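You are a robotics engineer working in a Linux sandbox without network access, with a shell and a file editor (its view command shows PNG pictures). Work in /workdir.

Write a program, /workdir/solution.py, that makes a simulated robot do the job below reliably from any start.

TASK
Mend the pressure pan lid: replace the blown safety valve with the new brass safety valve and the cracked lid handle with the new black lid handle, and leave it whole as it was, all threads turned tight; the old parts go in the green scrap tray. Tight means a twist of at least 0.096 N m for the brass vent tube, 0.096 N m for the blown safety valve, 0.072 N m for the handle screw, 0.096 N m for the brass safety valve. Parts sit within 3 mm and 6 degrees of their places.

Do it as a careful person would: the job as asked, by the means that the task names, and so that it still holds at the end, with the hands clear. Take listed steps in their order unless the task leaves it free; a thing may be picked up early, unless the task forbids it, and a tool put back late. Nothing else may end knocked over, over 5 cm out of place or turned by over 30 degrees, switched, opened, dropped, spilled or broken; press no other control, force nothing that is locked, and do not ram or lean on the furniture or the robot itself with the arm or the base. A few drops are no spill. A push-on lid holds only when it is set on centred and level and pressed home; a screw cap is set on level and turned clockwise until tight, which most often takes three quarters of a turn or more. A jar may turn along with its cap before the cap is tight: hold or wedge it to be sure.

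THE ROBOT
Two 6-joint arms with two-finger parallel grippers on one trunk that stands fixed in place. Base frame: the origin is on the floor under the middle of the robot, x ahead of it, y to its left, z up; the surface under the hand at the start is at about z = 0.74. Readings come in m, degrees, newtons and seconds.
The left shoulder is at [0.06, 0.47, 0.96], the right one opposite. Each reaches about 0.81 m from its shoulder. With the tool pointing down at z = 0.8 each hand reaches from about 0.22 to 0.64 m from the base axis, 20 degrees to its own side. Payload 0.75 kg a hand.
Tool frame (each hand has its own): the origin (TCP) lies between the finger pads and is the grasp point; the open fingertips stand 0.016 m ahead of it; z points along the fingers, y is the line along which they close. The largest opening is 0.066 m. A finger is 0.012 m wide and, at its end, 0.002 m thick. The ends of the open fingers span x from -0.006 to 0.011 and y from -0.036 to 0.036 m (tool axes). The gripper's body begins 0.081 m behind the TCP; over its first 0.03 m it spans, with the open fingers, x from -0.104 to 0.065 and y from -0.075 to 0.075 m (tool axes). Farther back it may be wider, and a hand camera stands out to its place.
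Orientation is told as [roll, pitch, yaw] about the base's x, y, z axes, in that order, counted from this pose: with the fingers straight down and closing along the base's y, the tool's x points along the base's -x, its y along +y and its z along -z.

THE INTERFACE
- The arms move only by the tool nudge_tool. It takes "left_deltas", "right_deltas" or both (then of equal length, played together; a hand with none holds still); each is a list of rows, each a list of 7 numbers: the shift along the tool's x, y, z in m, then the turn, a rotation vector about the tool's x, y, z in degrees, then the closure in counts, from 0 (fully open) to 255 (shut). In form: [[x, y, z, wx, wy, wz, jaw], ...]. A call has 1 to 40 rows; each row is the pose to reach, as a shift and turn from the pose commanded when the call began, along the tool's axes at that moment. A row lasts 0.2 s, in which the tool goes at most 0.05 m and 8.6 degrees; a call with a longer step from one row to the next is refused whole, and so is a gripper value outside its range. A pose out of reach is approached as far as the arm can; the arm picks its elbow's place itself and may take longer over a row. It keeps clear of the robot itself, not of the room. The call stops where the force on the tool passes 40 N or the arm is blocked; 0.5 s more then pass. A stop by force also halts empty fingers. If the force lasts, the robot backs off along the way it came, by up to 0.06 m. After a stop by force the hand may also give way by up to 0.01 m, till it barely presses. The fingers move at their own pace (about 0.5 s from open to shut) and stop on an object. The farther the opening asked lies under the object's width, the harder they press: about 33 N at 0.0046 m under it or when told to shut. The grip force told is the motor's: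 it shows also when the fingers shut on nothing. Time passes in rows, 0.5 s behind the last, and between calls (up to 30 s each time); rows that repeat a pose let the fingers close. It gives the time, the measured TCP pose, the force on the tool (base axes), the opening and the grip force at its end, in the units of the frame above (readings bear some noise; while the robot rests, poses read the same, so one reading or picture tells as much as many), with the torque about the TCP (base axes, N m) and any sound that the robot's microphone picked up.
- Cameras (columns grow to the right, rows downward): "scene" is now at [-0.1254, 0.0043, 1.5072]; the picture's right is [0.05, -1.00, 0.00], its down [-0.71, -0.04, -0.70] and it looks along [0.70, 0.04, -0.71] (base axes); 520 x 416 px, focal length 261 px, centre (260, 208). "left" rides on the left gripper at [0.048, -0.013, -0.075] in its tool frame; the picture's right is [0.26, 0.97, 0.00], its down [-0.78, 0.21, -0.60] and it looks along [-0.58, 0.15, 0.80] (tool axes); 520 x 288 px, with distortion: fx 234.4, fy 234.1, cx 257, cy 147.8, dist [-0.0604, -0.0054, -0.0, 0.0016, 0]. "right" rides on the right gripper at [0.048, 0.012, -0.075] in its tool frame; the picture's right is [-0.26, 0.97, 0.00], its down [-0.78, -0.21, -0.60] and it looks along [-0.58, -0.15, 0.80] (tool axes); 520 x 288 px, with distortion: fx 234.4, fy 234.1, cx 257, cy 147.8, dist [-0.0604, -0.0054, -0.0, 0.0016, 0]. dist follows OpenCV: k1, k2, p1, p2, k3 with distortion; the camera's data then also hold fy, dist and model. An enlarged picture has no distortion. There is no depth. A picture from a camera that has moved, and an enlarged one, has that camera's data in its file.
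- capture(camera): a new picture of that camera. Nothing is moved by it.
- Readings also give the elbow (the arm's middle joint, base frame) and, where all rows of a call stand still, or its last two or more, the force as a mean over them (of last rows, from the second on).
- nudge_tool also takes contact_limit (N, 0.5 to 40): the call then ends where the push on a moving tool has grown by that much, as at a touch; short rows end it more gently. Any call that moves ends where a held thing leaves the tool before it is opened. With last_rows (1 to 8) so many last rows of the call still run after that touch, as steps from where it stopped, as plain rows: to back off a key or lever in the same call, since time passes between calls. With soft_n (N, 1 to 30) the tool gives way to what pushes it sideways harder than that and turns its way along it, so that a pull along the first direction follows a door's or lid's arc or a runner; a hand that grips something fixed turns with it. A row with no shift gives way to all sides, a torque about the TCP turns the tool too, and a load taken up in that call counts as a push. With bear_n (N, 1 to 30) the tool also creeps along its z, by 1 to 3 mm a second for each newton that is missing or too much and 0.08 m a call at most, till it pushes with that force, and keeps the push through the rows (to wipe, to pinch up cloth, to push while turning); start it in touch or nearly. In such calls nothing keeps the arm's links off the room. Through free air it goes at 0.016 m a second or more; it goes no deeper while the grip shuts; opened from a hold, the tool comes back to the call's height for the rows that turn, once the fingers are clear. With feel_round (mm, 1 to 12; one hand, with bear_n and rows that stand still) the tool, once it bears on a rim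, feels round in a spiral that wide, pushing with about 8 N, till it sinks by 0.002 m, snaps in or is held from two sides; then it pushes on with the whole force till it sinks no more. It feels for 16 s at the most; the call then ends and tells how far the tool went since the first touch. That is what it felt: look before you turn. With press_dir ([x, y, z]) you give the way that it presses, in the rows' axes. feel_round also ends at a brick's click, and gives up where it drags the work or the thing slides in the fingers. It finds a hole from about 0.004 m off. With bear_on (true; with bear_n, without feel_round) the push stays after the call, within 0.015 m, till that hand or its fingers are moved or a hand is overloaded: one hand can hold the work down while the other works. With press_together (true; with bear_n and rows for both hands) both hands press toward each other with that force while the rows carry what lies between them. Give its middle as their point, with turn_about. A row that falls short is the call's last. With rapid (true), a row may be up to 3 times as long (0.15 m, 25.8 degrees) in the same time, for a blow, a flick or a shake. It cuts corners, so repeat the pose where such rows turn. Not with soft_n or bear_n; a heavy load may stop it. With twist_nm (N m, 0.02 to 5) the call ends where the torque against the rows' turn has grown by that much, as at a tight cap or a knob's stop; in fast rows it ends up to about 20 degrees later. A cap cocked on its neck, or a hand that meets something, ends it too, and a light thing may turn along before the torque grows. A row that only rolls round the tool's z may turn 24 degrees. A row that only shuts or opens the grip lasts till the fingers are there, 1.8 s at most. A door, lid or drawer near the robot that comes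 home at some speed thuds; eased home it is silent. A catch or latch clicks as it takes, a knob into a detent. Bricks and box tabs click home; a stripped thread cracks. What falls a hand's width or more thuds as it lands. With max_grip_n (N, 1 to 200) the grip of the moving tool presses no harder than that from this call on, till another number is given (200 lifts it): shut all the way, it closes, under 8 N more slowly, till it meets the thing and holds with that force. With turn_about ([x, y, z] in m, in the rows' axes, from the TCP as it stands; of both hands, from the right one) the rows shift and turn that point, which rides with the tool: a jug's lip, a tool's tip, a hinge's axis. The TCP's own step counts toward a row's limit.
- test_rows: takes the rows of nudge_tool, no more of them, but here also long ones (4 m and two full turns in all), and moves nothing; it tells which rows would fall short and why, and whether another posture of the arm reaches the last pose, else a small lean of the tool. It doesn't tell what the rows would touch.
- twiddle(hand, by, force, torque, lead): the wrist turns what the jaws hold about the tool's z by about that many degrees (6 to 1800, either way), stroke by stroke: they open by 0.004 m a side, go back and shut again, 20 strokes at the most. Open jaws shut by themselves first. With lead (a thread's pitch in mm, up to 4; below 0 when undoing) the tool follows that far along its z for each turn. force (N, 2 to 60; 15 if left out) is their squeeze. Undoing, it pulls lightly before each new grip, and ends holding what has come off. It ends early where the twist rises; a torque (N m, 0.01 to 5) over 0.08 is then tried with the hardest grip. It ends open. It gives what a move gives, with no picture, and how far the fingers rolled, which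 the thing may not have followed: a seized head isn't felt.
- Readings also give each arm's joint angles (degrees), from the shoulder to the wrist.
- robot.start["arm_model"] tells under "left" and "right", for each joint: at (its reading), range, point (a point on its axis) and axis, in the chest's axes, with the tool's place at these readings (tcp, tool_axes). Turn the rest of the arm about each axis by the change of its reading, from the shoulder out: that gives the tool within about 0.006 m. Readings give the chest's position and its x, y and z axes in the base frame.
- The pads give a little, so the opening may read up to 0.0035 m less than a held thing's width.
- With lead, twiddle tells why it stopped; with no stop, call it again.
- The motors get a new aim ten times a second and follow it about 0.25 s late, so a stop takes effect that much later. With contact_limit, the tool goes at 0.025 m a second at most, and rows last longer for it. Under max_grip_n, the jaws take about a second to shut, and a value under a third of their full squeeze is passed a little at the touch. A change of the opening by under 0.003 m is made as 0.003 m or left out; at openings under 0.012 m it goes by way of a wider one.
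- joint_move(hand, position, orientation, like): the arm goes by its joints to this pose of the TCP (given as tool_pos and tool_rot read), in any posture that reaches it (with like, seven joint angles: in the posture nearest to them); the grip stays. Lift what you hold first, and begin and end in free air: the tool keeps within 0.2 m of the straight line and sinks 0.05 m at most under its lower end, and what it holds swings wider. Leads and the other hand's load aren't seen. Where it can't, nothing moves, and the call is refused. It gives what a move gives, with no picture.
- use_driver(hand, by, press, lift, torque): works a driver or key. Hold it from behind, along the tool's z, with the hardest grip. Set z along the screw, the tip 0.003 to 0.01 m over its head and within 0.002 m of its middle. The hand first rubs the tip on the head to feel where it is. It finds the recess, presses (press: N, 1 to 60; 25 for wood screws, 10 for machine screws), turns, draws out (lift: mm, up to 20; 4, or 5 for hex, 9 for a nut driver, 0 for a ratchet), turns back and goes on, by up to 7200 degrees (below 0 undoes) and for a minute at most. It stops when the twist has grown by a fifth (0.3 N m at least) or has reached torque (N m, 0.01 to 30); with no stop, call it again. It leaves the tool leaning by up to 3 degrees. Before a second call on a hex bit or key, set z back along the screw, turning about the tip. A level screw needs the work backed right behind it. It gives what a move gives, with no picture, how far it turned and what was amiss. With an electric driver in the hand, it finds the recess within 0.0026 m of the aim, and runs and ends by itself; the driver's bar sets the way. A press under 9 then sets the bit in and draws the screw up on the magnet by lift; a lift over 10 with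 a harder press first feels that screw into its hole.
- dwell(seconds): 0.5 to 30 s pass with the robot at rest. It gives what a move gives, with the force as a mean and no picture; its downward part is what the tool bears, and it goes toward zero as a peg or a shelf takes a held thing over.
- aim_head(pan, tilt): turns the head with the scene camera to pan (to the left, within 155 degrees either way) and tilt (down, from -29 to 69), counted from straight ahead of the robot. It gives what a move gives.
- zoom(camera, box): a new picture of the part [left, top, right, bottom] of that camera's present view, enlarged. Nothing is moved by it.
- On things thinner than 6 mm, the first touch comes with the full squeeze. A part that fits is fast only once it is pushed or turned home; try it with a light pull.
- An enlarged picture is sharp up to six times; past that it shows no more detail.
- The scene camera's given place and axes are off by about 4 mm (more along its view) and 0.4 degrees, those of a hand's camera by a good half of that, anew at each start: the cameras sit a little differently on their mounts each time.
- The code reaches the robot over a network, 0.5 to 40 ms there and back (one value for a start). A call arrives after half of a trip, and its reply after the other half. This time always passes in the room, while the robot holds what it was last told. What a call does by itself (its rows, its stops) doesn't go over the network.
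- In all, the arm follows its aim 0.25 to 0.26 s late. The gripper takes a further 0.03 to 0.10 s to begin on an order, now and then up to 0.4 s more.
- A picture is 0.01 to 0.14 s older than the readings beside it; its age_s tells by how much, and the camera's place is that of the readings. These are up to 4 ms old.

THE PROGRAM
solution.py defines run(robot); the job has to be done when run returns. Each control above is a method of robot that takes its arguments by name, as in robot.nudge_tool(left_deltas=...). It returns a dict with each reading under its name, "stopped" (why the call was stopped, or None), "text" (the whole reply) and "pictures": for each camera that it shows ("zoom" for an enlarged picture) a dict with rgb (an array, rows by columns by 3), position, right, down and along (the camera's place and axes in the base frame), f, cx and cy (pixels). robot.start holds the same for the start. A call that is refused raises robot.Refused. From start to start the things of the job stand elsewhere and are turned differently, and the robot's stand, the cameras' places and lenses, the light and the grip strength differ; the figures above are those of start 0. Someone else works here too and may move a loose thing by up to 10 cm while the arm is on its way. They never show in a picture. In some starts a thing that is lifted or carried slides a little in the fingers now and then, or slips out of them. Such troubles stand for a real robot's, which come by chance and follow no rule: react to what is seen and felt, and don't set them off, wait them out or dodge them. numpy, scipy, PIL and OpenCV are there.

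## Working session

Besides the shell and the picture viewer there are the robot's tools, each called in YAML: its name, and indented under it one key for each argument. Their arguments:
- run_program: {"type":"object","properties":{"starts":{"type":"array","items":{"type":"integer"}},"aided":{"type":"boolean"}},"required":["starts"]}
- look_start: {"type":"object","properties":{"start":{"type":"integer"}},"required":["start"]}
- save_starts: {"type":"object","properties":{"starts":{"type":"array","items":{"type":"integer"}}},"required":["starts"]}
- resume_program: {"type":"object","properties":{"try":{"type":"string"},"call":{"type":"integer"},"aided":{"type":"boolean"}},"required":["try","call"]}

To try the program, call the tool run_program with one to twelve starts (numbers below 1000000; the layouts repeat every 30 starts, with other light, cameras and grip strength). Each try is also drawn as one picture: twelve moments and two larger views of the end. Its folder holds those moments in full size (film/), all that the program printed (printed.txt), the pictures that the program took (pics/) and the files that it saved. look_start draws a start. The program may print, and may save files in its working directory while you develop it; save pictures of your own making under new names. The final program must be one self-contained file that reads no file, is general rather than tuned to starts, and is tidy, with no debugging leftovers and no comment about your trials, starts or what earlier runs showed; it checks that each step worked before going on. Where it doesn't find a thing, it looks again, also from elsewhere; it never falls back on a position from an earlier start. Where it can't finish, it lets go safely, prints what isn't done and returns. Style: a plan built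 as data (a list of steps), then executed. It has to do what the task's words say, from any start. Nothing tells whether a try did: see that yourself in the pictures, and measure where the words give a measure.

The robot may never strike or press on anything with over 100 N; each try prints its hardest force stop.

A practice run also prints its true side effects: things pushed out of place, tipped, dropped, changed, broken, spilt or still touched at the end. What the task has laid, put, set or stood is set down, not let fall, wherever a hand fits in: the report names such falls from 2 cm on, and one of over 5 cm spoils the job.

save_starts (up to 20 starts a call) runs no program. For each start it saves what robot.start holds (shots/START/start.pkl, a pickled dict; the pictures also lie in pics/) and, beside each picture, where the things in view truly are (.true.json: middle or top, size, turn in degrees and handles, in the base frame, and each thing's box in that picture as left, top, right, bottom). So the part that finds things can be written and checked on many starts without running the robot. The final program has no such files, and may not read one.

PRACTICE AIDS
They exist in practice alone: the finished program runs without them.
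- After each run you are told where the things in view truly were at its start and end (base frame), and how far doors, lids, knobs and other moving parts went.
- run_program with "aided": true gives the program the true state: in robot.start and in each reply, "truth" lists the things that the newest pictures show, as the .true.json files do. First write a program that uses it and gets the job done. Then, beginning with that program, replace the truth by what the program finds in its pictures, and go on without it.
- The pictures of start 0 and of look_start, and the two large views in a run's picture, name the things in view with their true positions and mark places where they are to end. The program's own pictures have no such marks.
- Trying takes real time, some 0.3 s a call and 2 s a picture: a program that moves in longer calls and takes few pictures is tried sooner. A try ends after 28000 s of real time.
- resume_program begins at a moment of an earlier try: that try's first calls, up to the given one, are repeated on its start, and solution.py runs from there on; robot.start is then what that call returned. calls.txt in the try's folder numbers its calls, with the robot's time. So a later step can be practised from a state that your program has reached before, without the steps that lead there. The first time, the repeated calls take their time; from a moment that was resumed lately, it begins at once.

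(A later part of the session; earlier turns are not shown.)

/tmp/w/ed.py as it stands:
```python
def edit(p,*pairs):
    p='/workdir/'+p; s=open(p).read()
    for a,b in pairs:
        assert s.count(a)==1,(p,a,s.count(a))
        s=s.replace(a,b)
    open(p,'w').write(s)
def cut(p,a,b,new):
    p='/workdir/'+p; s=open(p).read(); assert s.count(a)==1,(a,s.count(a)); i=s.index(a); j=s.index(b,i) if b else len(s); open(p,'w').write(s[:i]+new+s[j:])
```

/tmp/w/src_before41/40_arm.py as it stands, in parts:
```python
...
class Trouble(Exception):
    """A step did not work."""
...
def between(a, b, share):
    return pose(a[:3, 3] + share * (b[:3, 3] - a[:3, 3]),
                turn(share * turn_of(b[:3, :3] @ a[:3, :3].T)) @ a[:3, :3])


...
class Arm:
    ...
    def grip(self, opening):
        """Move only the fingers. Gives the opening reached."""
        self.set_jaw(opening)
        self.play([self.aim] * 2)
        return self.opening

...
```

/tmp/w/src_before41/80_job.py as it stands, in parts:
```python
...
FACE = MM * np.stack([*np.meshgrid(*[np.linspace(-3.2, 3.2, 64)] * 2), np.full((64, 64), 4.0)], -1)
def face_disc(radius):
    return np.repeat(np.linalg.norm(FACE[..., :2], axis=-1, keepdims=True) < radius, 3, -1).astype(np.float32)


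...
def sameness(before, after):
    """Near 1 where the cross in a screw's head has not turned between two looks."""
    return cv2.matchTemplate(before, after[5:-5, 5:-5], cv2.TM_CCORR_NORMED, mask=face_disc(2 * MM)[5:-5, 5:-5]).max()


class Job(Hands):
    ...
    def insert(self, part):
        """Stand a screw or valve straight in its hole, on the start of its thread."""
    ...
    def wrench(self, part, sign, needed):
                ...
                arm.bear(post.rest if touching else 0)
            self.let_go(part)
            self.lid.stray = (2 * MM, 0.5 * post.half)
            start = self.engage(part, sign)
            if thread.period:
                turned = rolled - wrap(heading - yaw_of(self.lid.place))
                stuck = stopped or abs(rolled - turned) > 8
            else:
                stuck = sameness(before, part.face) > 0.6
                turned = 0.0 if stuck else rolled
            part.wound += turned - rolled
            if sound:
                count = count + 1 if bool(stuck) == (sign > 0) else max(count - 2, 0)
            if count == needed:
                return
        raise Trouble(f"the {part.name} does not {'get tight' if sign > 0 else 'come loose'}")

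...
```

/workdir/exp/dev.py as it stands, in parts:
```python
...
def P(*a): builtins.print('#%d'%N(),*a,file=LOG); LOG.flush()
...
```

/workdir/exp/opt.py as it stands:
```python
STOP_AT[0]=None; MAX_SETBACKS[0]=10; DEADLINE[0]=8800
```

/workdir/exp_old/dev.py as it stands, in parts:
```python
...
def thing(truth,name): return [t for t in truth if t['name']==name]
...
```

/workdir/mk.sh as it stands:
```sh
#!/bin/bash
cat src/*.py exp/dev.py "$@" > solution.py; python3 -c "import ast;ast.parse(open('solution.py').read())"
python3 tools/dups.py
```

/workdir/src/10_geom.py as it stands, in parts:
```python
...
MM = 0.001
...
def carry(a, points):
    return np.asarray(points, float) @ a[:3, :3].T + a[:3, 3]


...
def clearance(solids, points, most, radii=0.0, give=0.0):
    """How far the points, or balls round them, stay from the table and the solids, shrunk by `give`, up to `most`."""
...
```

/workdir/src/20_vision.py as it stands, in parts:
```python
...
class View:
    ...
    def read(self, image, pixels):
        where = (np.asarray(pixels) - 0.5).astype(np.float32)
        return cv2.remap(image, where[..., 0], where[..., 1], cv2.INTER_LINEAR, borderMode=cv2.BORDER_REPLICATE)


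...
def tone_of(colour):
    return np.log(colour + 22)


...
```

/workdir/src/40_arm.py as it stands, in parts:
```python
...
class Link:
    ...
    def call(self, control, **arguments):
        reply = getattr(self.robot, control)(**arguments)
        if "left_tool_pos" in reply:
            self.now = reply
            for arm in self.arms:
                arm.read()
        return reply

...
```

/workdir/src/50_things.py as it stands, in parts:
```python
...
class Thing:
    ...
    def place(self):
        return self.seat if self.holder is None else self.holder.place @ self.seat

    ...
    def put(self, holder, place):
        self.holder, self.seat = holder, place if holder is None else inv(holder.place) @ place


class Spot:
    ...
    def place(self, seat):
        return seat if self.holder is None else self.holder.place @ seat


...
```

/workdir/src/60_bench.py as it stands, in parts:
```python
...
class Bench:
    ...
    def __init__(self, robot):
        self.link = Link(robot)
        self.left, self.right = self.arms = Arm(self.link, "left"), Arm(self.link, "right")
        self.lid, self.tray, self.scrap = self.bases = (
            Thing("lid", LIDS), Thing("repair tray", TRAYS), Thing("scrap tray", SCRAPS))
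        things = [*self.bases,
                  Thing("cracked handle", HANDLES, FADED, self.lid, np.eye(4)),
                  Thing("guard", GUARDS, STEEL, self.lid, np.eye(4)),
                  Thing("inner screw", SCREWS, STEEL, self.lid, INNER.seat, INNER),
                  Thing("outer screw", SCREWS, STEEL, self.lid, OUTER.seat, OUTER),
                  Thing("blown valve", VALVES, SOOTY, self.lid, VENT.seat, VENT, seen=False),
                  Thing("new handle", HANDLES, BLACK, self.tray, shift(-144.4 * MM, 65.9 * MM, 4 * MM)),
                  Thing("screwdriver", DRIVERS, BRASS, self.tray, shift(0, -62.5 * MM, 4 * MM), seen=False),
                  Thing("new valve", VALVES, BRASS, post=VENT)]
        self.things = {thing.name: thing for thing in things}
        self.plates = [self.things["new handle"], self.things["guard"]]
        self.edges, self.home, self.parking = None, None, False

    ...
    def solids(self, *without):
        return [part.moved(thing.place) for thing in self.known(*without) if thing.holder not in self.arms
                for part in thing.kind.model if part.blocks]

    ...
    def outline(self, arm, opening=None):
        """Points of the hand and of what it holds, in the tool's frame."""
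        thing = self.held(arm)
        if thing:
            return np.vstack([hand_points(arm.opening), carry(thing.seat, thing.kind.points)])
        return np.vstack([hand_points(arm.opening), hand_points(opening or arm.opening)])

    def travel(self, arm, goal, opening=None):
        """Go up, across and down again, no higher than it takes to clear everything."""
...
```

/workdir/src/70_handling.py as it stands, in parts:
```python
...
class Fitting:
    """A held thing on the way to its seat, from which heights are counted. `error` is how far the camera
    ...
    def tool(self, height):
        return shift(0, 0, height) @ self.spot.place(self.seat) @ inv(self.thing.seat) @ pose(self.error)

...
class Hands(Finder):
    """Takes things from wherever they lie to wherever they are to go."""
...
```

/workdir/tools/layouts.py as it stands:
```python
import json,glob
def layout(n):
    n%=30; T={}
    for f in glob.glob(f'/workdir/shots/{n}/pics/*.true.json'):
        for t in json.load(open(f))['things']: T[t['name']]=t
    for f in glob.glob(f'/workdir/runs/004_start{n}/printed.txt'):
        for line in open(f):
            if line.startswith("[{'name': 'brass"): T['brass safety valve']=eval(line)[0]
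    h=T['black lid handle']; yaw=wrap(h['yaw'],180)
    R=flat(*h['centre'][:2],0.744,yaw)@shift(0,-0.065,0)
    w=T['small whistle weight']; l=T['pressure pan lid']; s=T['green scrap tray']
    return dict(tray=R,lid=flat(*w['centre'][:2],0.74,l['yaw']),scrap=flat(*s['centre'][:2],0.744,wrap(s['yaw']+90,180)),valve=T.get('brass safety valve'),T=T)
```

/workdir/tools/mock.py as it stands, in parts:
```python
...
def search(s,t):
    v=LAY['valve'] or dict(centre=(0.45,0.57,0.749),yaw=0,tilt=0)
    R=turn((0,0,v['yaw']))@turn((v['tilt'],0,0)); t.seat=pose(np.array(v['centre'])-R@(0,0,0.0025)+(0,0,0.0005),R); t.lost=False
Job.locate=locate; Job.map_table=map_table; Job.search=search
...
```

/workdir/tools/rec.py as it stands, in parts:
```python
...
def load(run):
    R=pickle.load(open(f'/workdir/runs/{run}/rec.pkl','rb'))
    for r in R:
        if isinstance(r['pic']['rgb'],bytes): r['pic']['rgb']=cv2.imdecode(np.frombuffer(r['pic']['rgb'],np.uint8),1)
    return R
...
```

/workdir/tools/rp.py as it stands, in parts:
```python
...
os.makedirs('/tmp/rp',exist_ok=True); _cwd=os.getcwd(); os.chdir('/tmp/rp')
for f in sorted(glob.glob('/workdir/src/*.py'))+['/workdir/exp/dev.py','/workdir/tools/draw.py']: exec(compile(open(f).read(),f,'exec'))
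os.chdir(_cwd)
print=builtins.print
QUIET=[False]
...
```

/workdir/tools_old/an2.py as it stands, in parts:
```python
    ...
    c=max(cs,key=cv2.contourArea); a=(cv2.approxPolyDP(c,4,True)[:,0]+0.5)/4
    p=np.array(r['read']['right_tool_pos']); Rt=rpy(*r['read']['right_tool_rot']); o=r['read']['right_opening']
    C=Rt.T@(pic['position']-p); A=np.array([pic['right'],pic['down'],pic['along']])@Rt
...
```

View /workdir/view/sm.png

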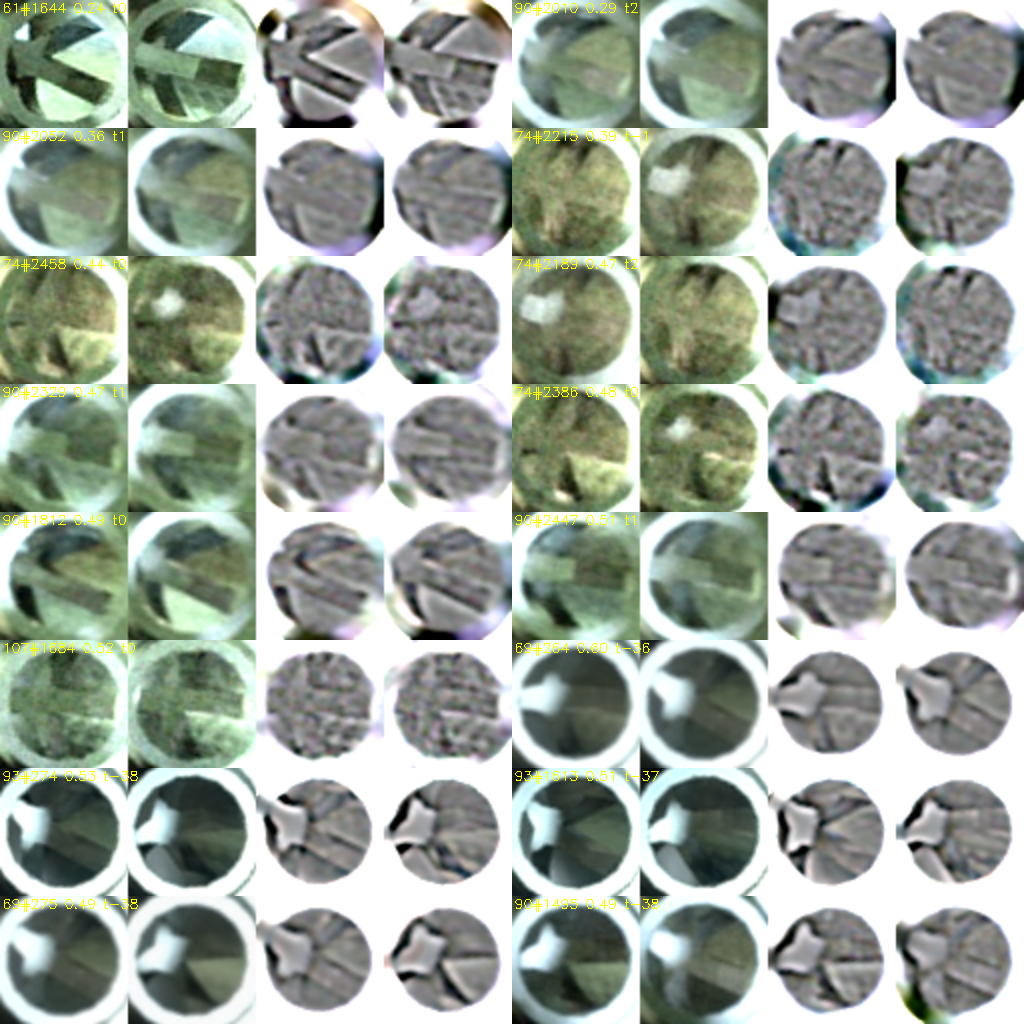

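```bash
cd /workdir && grep -n -A4 '^def tone_of' src/20_vision.py; grep -n 'self.smooth' src/20_vision.py | head -3; cat > /tmp/w/sm4.py <<'EOF'
import sys; sys.path.insert(0,'/workdir/tools')
from rp import *
QUIET[0]=True
D=sum([pickle.load(open('/tmp/w/sm_%d.pkl'%k,'rb')) for k in (0,1)],[])
S=[d for d in D if abs(d['turn'])<4]; T=[d for d in D if abs(d['turn'])>22]
RAD=np.linalg.norm(FACE[...,:2],axis=-1)
def field(raw,sig,sat,dog=0):
    t=cv2.GaussianBlur(tone_of(raw).mean(2),(0,0),sig); gy,gx=np.gradient(t); m=np.hypot(gx,gy)
    k=sat*np.median(m[RAD<2.2*MM]); f=np.dstack([gx*gx-gy*gy,2*gx*gy])/(m*m+k*k)
    return f.astype(np.float32)
def match(a,b,r):
    mask=np.repeat((RAD<r*MM)[...,None],2,2).astype(np.float32)
    return cv2.matchTemplate(a,b[5:-5,5:-5],cv2.TM_CCORR_NORMED,mask=mask[5:-5,5:-5]).max()
def report(name,f):
    s=np.array([f(d) for d in S]); t=np.array([f(d) for d in T])
    print(name,'still',np.percentile(s,[0,2,5,10,50]).round(2)*100,'turned',np.percentile(t,[50,90,97,100]).round(2)*100,'still under turned max %.2f'%(s<t.max()).mean(),'under p97 %.2f'%(s<np.percentile(t,97)).mean())
report('old',lambda d:d['s'])
for sig in (0.8,1.2,1.8):
    for sat in (1,2,4):
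        for r in (2.0,2.3):
            report((sig,sat,r),lambda d:match(*[field(x,sig,sat) for x in d['raws']],r))
EOF
python3 /tmp/w/sm4.py
```

```text
133:def tone_of(colour):
134-    return np.log(colour + 22)
135-
136-
137-def tinted(colour, tint):
22:        self.smooth = cv2.GaussianBlur(self.rgb.astype(np.float32), (0, 0), 0.8)
old still [24. 36. 44. 49. 76.] turned [16. 35. 49. 60.] still under turned max 0.22 under p97 0.10Traceback (most recent call last):
  File "/tmp/w/sm4.py", line 21, in <module>
    report((sig,sat,r),lambda d:match(*[field(x,sig,sat) for x in d['raws']],r))
    ~~~~~~^^^^^^^^^^^^^^^^^^^^^^^^^^^^^^^^^^^^^^^^^^^^^^^^^^^^^^^^^^^^^^^^^^^^^^
  File "/tmp/w/sm4.py", line 15, in report
    s=np.array([f(d) for d in S]); t=np.array([f(d) for d in T])
                ~^^^
  File "/tmp/w/sm4.py", line 21, in <lambda>
    report((sig,sat,r),lambda d:match(*[field(x,sig,sat) for x in d['raws']],r))
                                        ~~~~~^^^^^^^^^^^
  File "/tmp/w/sm4.py", line 9, in field
    k=sat*np.median(m[RAD<2.2*MM]); f=np.dstack([gx*gx-gy*gy,2*gx*gy])/(m*m+k*k)
                                      ~~~~~~~~~~~~~~~~~~~~~~~~~~~~~~~~^^~~~~~~~~
ValueError: operands could not be broadcast together with shapes (64,64,2) (64,64) 
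```

```bash
cd /workdir && sed -i 's|/(m\*m+k\*k)$|/(m*m+k*k)[...,None]|' /tmp/w/sm4.py && python3 /tmp/w/sm4.py
```

```text
old still [24. 36. 44. 49. 76.] turned [16. 35. 49. 60.] still under turned max 0.22 under p97 0.10
(0.8, 1, 2.0) still [16. 24. 28. 33. 54.] turned [20. 32. 40. 44.] still under turned max 0.31 under p97 0.22
(0.8, 1, 2.3) still [20. 25. 30. 33. 53.] turned [17. 26. 32. 38.] still under turned max 0.17 under p97 0.08
(0.8, 2, 2.0) still [15. 27. 32. 38. 64.] turned [19. 36. 44. 52.] still under turned max 0.31 under p97 0.19
(0.8, 2, 2.3) still [24. 29. 33. 39. 62.] turned [16. 27. 34. 39.] still under turned max 0.10 under p97 0.06
(0.8, 4, 2.0) still [22. 29. 34. 41. 71.] turned [18. 34. 46. 58.] still under turned max 0.30 under p97 0.18
(0.8, 4, 2.3) still [22. 30. 34. 44. 69.] turned [15. 25. 33. 40.] still under turned max 0.08 under p97 0.03
(1.2, 1, 2.0) still [19. 29. 32. 39. 62.] turned [22. 35. 44. 49.] still under turned max 0.26 under p97 0.17
(1.2, 1, 2.3) still [21. 30. 34. 39. 60.] turned [20. 29. 36. 40.] still under turned max 0.12 under p97 0.06
(1.2, 2, 2.0) still [18. 30. 37. 43. 70.] turned [22. 38. 49. 58.] still under turned max 0.31 under p97 0.17
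(1.2, 2, 2.3) still [27. 32. 37. 44. 68.] turned [18. 29. 38. 43.] still under turned max 0.09 under p97 0.05
(1.2, 4, 2.0) still [24. 31. 39. 44. 75.] turned [20. 39. 52. 64.] still under turned max 0.33 under p97 0.18
(1.2, 4, 2.3) still [26. 34. 37. 47. 73.] turned [17. 27. 37. 43.] still under turned max 0.08 under p97 0.05
(1.8, 1, 2.0) still [21. 31. 37. 44. 70.] turned [27. 40. 51. 57.] still under turned max 0.28 under p97 0.19
(1.8, 1, 2.3) still [24. 32. 38. 43. 68.] turned [23. 33. 40. 45.] still under turned max 0.12 under p97 0.06
(1.8, 2, 2.0) still [20. 33. 40. 48. 76.] turned [25. 44. 56. 66.] still under turned max 0.35 under p97 0.19
(1.8, 2, 2.3) still [28. 34. 40. 49. 74.] turned [21. 33. 42. 49.] still under turned max 0.11 under p97 0.06
(1.8, 4, 2.0) still [19. 33. 39. 48. 80.] turned [24. 47. 60. 71.] still under turned max 0.36 under p97 0.22
(1.8, 4, 2.3) still [30. 35. 38. 50. 77.] turned [18. 32. 43. 52.] still under turned max 0.11 under p97 0.07
```

```bash
cd /workdir && python3 - <<'EOF'
s=open('/tmp/w/sm4.py').read().split("report('old'")[0]
s+='''
def old(raw,r0):
    tone,disc=tone_of(cv2.GaussianBlur(raw,(0,0),0.7)),face_disc(r0*MM)
    return tone - cv2.GaussianBlur(tone * disc, (0, 0), 2.5) / (cv2.GaussianBlur(disc, (0, 0), 2.5) + 1e-6)
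def m3(a,b,r): return cv2.matchTemplate(a,b[5:-5,5:-5],cv2.TM_CCORR_NORMED,mask=face_disc(r*MM)[5:-5,5:-5]).max()
for r in (2.0,2.3): report(('old',r),lambda d:m3(*[old(x,2.6) for x in d['raws']],r))
for sig in (0.7,0.9):
    for sat in (3,5,8):
        for r in (2.2,2.35,2.5):
            report((sig,sat,r),lambda d:match(*[field(x,sig,sat) for x in d['raws']],r))
'''
open('/tmp/w/sm5.py','w').write(s)
EOF
python3 /tmp/w/sm5.py
```

```text
('old', 2.0) still [21. 34. 40. 47. 73.] turned [15. 31. 45. 56.] still under turned max 0.23 under p97 0.08
('old', 2.3) still [13. 36. 45. 50. 72.] turned [12. 26. 34. 40.] still under turned max 0.04 under p97 0.00
(0.7, 3, 2.2) still [22. 29. 34. 40. 66.] turned [16. 29. 37. 44.] still under turned max 0.15 under p97 0.08
(0.7, 3, 2.35) still [21. 31. 34. 42. 65.] turned [15. 24. 32. 38.] still under turned max 0.08 under p97 0.04
(0.7, 3, 2.5) still [19. 32. 34. 42. 64.] turned [13. 21. 25. 31.] still under turned max 0.02 under p97 0.00
(0.7, 5, 2.2) still [21. 30. 34. 41. 70.] turned [16. 26. 35. 43.] still under turned max 0.11 under p97 0.06
(0.7, 5, 2.35) still [19. 31. 34. 43. 69.] turned [13. 22. 29. 35.] still under turned max 0.06 under p97 0.01
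(0.7, 5, 2.5) still [17. 32. 36. 42. 68.] turned [12. 18. 22. 28.] still under turned max 0.01 under p97 0.00
(0.7, 8, 2.2) still [19. 30. 34. 40. 72.] turned [15. 25. 33. 40.] still under turned max 0.10 under p97 0.04
(0.7, 8, 2.35) still [17. 30. 33. 42. 71.] turned [13. 21. 25. 30.] still under turned max 0.02 under p97 0.00
(0.7, 8, 2.5) still [16. 31. 35. 42. 70.] turned [11. 17. 21. 27.] still under turned max 0.01 under p97 0.00
(0.9, 3, 2.2) still [25. 31. 36. 42. 68.] turned [17. 31. 39. 47.] still under turned max 0.15 under p97 0.07
(0.9, 3, 2.35) still [24. 32. 35. 43. 68.] turned [15. 25. 34. 39.] still under turned max 0.07 under p97 0.04
(0.9, 3, 2.5) still [21. 34. 36. 44. 67.] turned [13. 22. 27. 33.] still under turned max 0.02 under p97 0.00
(0.9, 5, 2.2) still [23. 31. 35. 43. 73.] turned [16. 28. 37. 45.] still under turned max 0.11 under p97 0.06
(0.9, 5, 2.35) still [21. 33. 36. 45. 71.] turned [14. 23. 31. 37.] still under turned max 0.06 under p97 0.01
(0.9, 5, 2.5) still [19. 34. 37. 45. 70.] turned [12. 19. 24. 30.] still under turned max 0.01 under p97 0.00
(0.9, 8, 2.2) still [22. 31. 35. 42. 73.] turned [15. 26. 35. 42.] still under turned max 0.10 under p97 0.04
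(0.9, 8, 2.35) still [19. 32. 35. 44. 72.] turned [14. 22. 27. 32.] still under turned max 0.02 under p97 0.01
(0.9, 8, 2.5) still [17. 33. 37. 45. 71.] turned [11. 18. 23. 29.] still under turned max 0.00 under p97 0.00
```

```bash
cd /workdir && python3 - <<'EOF'
s=open('/tmp/w/sm5.py').read().split("for r in (2.0,2.3): report")[0]
s+='''
for r in (2.2,2.3,2.4,2.5,2.6): report(('faces',r),lambda d:m3(*d['faces'],r))
for r0 in (2.5,2.7,2.8):
    for r in (2.3,2.4,2.5): report(('old',r0,r),lambda d:m3(*[old(x,r0) for x in d['raws']],r))
for run in sorted({d['run'] for d in D}):
    g=lambda X:np.round([100*m3(*d['faces'],2.4) for d in X if d['run']==run]).astype(int)
    print(run,np.sort(g(S))[:5],np.sort(g(T))[-3:],[(int(d['turn']),round(100*m3(*d['faces'],2.4))) for d in D if d['run']==run and 7<abs(d['turn'])<=22])
'''
open('/tmp/w/sm6.py','w').write(s)
EOF
python3 /tmp/w/sm6.py
```

```text
('faces', 2.2) still [20. 39. 47. 52. 75.] turned [13. 31. 42. 52.] still under turned max 0.11 under p97 0.04
('faces', 2.3) still [16. 39. 47. 53. 74.] turned [12. 28. 38. 44.] still under turned max 0.04 under p97 0.01
('faces', 2.4) still [15. 41. 48. 55. 74.] turned [12. 25. 32. 37.] still under turned max 0.01 under p97 0.00
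('faces', 2.5) still [16. 41. 47. 55. 74.] turned [12. 21. 28. 29.] still under turned max 0.00 under p97 0.00
('faces', 2.6) still [20. 43. 49. 56. 74.] turned [13. 25. 35. 40.] still under turned max 0.01 under p97 0.00
('old', 2.5, 2.3) still [14. 36. 45. 50. 72.] turned [12. 25. 33. 38.] still under turned max 0.03 under p97 0.01
('old', 2.5, 2.4) still [13. 38. 45. 52. 72.] turned [12. 22. 28. 31.] still under turned max 0.00 under p97 0.00
('old', 2.5, 2.5) still [13. 39. 45. 52. 72.] turned [12. 21. 26. 28.] still under turned max 0.00 under p97 0.00
('old', 2.7, 2.3) still [13. 37. 45. 51. 72.] turned [12. 26. 34. 42.] still under turned max 0.04 under p97 0.01
('old', 2.7, 2.4) still [13. 38. 47. 52. 72.] turned [11. 24. 30. 37.] still under turned max 0.02 under p97 0.00
('old', 2.7, 2.5) still [14. 39. 46. 53. 71.] turned [11. 21. 25. 30.] still under turned max 0.00 under p97 0.00
('old', 2.8, 2.3) still [14. 37. 46. 51. 72.] turned [12. 26. 36. 44.] still under turned max 0.04 under p97 0.01
('old', 2.8, 2.4) still [13. 39. 47. 53. 72.] turned [11. 25. 33. 42.] still under turned max 0.03 under p97 0.00
('old', 2.8, 2.5) still [14. 40. 48. 54. 72.] turned [10. 23. 30. 40.] still under turned max 0.02 under p97 0.00
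038_start60 [63 64 72 74 78] [14 31 32] [(16, 23)]
038_start61 [15 70 73 80 81] [ 6  6 13] []
038_start62 [72 77 78 83 89] [ 6  6 13] [(8, 56)]
038_start64 [67 74 76 79 79] [10 11 13] []
038_start67 [69 69 71 73 76] [8 8 9] []
038_start68 [81 84 86 87 87] [13 17 17] []
038_start69 [85 87 90 91 91] [26 32 37] []
038_start70 [] [20 23 25] []
038_start71 [58 66 69 70 72] [ 7 14 17] [(-16, 32), (17, 53)]
038_start72 [59 63 64 66 67] [ 7  8 10] [(8, 15), (21, 32)]
038_start73 [77 79 82 83 84] [ 9 17 17] []
038_start78 [58 60 61 69 72] [ 5  7 10] []
039_start100 [74 78 81 82 82] [15 17 17] [(-13, 37), (9, 53)]
039_start107 [35 41 41 46 46] [11 11 12] []
039_start65 [] [15 20 20] []
039_start66 [73 79 81 82 83] [12 16 17] []
039_start74 [37 38 42 44 47] [16 17 18] []
039_start75 [] [11 13 16] []
039_start76 [69 70 74 79 80] [12 13 14] [(21, 31), (13, 62), (18, 27)]
039_start79 [] [15 18 20] [(-17, 26)]
039_start90 [37 43 48 52 52] [28 29 33] [(-22, 26), (10, 40)]
039_start93 [61 79 81 86 90] [23 31 35] [(-13, 33)]
039_start94 [69 71 72 72 73] [ 7 10 10] []
039_start97 [] [ 8 10 11] []
```

```bash
cd /workdir && python3 - <<'EOF'
exec(open('/tmp/w/ed.py').read())
edit('src/80_job.py',('mask=face_disc(2 * MM)[5:-5, 5:-5]).max()','mask=disc[5:-5, 5:-5]).max()'),
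('''has not turned between two looks."""
''','''has not turned between two looks."""
    disc = face_disc(2.5 * MM)
'''),('sameness(before, part.face) > 0.6','sameness(before, part.face) > 0.39'))
EOF
for r in 038_start60 039_start74 039_start90 039_start107; do echo == $r; n=$(grep -m1 'Setback.*screw does not go into' runs/$r/log.txt | cut -d' ' -f1 | tr -d '#'); awk -v n=$n '{k=substr($1,2)+0} k>n-48 && k<=n' runs/$r/log.txt | grep 'sunk\|learnt\|PUT\|refit l guard\|mounted\|>>>' | cut -c1-170 | tail -12; done
```

```text
== 038_start60
#899   sunk to 13.8 aside [ 1.2 -1.7] holes [[0.2, -1.1], [-0.7, 0.7]]
#901   learnt [ 0.1 -0.  -0.2] height 13.4
#904   refit l guard 0.88 n166 w0 moved [-0.1 -0.1  0.4  0.7  0.1  0. ] on lid [-0.9 -1.3  0.5] y0 t0 TRUE 374 67 801 y-93 t0
#916   sunk to 13.5 aside [ 2.  -0.9] holes [[0.2, -1.1], [-0.7, 0.7]]
#918   learnt [ 0.1 -0.  -0.3] height 13.3
#922   refit l guard 0.85 n162 w0 moved [-0.1 -0.1  0.4  1.  -0.2  0. ] on lid [-0.7 -0.9  0. ] y0 t1 TRUE 374 67 801 y-93 t0
#935   sunk to 11.8 aside [-1.   0.5] holes [[0.2, -1.0], [-0.7, 0.8]]
#937   learnt [ 0.1 -0.  -0.3] height 11.7
#942   refit l guard 0.81 n165 w0 moved [-0.3 -0.6  0.2 -0.3 -0.2  2.1] on lid [-0.8 -6.7 -0.1] y2 t0 TRUE 373 67 801 y-91 t0
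#946 >>> Setback in 'stand the inner screw in its hole': the inner screw does not go into its place
== 039_start74
#1444   sunk to 10.0 aside [-0.4  0.4] holes [[-0.1, 0.2], [0.3, 0.3]]
#1448   sunk to 9.6 aside [ 1.  -0.8] holes [[-0.1, 0.2], [0.3, 0.3]]
#1451   refit l guard 0.82 n382 w0 moved [ 1.1  0.5  0.3 -0.4  0.  -1.2] on lid [0.7 2.2 0.4] y-1 t0 TRUE 403 132 801 y-106 t0
#1464   sunk to 11.0 aside [ 0.5 -0.2] holes [[0.4, -0.0], [0.5, -0.9]]
#1473   sunk to 11.5 aside [ 3.6 -1.2] holes [[0.4, -0.0], [0.5, -0.9]]
#1477   refit l guard 0.79 n377 w0 moved [-0.   0.8  0.2 -0.7  0.1 -2.5] on lid [0.8 7.4 0.3] y-3 t0 TRUE 405 131 801 y-109 t0
#1480 >>> Setback in 'stand the inner screw in its hole': the inner screw does not go into its place
== 039_start90
#918   refit l guard 0.75 n504 w0 moved [-0.1 -0.   0.7  0.3  0.2  0. ] on lid [-0.4  1.   1.8] y0 t0 TRUE 384 74 801 y-96 t0
#920   mounted new handle 0 0.1
#920   mounted guard 0 0.6
#939  PUT left inner screw lid [86.   0.  56.8] 30 cost 1.6 lean 5 open 23 q [ 48.  44.  72.   3.  69. -20.]
#957   sunk to 11.6 aside [ 0. -1.] holes [[-0.0, 0.6], [0.4, -0.7]]
#959   learnt [0. 0. 0.] height 11.9
#962   refit l guard 0.52 n119 w1 moved [ 7.3 -3.2  0.2  0.6  0.2  0.1] on lid [ 7.7 -2.4  0.5] y0 t0 TRUE 390 74 801 y-66 t0
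#965 >>> Setback in 'stand the inner screw in its hole': the inner screw does not go into its place
== 039_start107
#1170   refit l guard 0.77 n392 w0 moved [-0.1 -0.  -0.8 -0.2  1.  -0.2] on left [130.7   2.5  58.9] y-179 t1 TRUE 374 57 802 y-110 t1
#1175   refit l guard 0.77 n402 w0 moved [-0.9 -0.3 -1.  -0.9  0.6 -0.6] on lid [-1.8 -0.7  2.1] y0 t0 TRUE 373 57 801 y-110 t0
#1177   mounted guard 42 0.9
#1203  PUT left outer screw lid [110.    0.   56.8] 180 cost 2.2 lean 3 open 23 q [ 56.  46.  67.  -7.  69. 128.]
#1216 >>> Setback in 'stand the outer screw in its hole': the outer screw does not go into its place
```

```bash
cd /workdir && cat > /tmp/w/mkinj.py <<'EOF'
import pickle,glob,numpy as np
plan={60:('outer screw',1,0.6),61:('inner screw',2,0.3),62:('outer screw',2,0.55),64:('new valve',1,0.6),67:('blown valve',1,0.4),
      69:('cracked handle',1,0.45),72:('new handle',1,0.55),73:('guard',1,0.45),78:('inner screw',1,0.85)}
rows=[]
for n,v in plan.items():
    b=pickle.load(open(glob.glob(f'/workdir/runs/038_start{n}/calls.pkl')[0],'rb'))['begin']
    rows.append((list(map(float,np.r_[b['left_tool_pos'],b['right_tool_pos']])),v))
open('/workdir/exp/drop.py','w').write('''
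# ---- fault injection: let a carried thing go
DROPS=%r
def extra(job):
    here=np.r_[job.link.robot.start['left_tool_pos'],job.link.robot.start['right_tool_pos']]
    mine=[v for k,v in DROPS if np.abs(np.array(k)-here).max()<0.0006] or ([('inner screw',2,0.3)] if 'MOCK' in globals() else [])
    print('inject',mine)
    if not mine: return
    name,nth,share=mine[0]; count=[0]; put=Hands.put
    def dropping(s,arm,thing,spot,c):
        count[0]+=thing.name==name
        if thing.name==name and count[0]==nth:
            thing.hints=[(spot.holder,c.seat)]+thing.hints[-1:]
            goal=Fitting(arm,thing,spot,c.seat).tool(spot.depth+0.035); mid=between(arm.place,goal,share); mid[2,3]=max(goal[2,3],arm.place[2,3])
            while clearance(s.solids(),carry(mid,s.outline(arm)),0.014)<0.014: mid[2,3]+=0.004
            s.travel(arm,mid); arm.grip(arm.opening+0.02); arm.grip(0.0); P('INJECTED: dropped',name,thing.focus*1e3)
            raise Trouble('the held thing left the tool (injected)')
        put(s,arm,thing,spot,c)
    Hands.put=dropping
'''%rows)
EOF
python3 /tmp/w/mkinj.py; cat tools/mockdev.py; python3 tools/lint.py; python3 tools/mockdev.py 5; grep 'BUG\|>>>' /tmp/md/log.txt
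```

```text
"""The mock with the dev wrappers on top, through run(), to catch crashes in dev code."""
import os,sys; os.makedirs('/tmp/md',exist_ok=True); os.chdir('/tmp/md')
src=open('/workdir/tools/mock.py').read().split("_seize=Hands.seize")[0]; exec(src)
class FV: id=0; camera=np.eye(4)
Arm.views=lambda s,point,*spans:[FV()]*len(spans)
_mz=Hands.seize
def seize(s,arm,thing,c): WIDTH[arm.side]=c.grip.width-0.0013; _mz(s,arm,thing,c)
Hands.seize=seize
_me=Job.engage
def eng(s,part,sign): WIDTH['left']=0.017 if part.kind is VALVES else 0.0077; return _me(s,part,sign)
Job.engage=eng
ONCE=[False,True]
Job.lid_follows=lambda s,arm,start: bool(ONCE) and ONCE.pop(0)
for f in ('dev','watch','opt',*sys.argv[2:]): exec(compile(open(f'/workdir/exp/{f}.py').read(),f,'exec'))
LAST[0]=(1,1,0)
_ji=Job.__init__
class Hold(list):
    def __getattr__(s,k): return getattr(s[0],k)
JOB=Hold([None])
n=int(sys.argv[1]); LAY=layout(n); run(Robot(n))
undefined set()
2468 lines; longest 120
Setback in 'stand the inner screw in the rack': BUG TypeError('<lambda>() takes 3 positional arguments but 4 were given')
Setback in 'stand the outer screw in the rack': BUG TypeError('<lambda>() takes 3 positional arguments but 4 were given')
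Setback in 'put the blown valve in the scrap tray': BUG TypeError('<lambda>() takes 3 positional arguments but 4 were given')
left: [] real 59
#136 BUG Traceback (most recent call last):
#136 >>> Setback in 'stand the inner screw in the rack': BUG TypeError('<lambda>() takes 3 positional arguments but 4 were given')
#183 BUG Traceback (most recent call last):
#183 >>> Setback in 'stand the outer screw in the rack': BUG TypeError('<lambda>() takes 3 positional arguments but 4 were given')
#296 BUG Traceback (most recent call last):
#296 >>> Setback in 'put the blown valve in the scrap tray': BUG TypeError('<lambda>() takes 3 positional arguments but 4 were given')
#752 >>> left: [] real 59
```

```bash
cd /workdir && sed -i 's/lambda s,arm,start: bool/lambda s,arm,start,h: bool/; s/^ONCE=\[False,True\]/ONCE=[False,True]; MOCK=1/' tools/mockdev.py && (python3 tools/mockdev.py 5 drop; grep 'BUG\|>>>' /tmp/md/log.txt) & cd /workdir && sed "s/R=turn((0,0,v\['yaw'\]))@turn((v\['tilt'\],0,0))/R=turn((0,0,v['yaw']))@turn((180,0,0))/" tools/mock.py > /tmp/w/mock180.py && python3 /tmp/w/mock180.py 1 2 3 2>&1 | tail; wait
```

```text
inject [('inner screw', 2, 0.3)]
Setback in 'stand the inner screw in the rack': the inner screw is not free yet
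Setback in 'stand the inner screw in its hole': the held thing left the tool (injected)
left: [] real 68
#0 >>> inject [('inner screw', 2, 0.3)]
#144 >>> Setback in 'stand the inner screw in the rack': the inner screw is not free yet
#555 >>> Setback in 'stand the inner screw in its hole': the held thing left the tool (injected)
#788 >>> left: [] real 68
1 drag [-50.  50.] -8   inners 0/0  outers 0/7  guardg 0/1  crackedh 0/5  blownv 3/38  newv 4/40  newv 2/5  newv 7/53  newv 0/0  newh 1/1  guardg 0/0  inners 0/0  outers 1/0 tests 114  sim 1475 cpu 109
2 drag [-20.  30.] -8   inners 0/0  outers 0/7  guardg 0/1  crackedh 0/5  blownv 3/38  newv 4/40  newv 1/0  newv 7/52  newv 0/0  newh 1/1  guardg 1/0  inners 0/0  outers 1/0 tests 652  sim 1453 cpu 98
3 drag [-80.  40.] -16   inners 0/0  outers 0/7  guardg 0/1  crackedh 0/2  blownv 2/30  newv 3/25  newv 7/52  newv 0/0  newh 0/1  guardg 0/0  inners 0/0  outers 2/7 tests 85  sim 1344 cpu 71
```

```bash
cd /workdir && tar czf old/src_040.tgz src && ./mk.sh exp/watch.py exp/opt.py exp/drop.py && python3 -c "import ast;ast.parse(open('solution.py').read())" && wc -l solution.py
```

```text
dups [] overridden by dev ['find', 'find_any', 'fit', 'run', 'sameness']
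dup methods []
2669 solution.py
```

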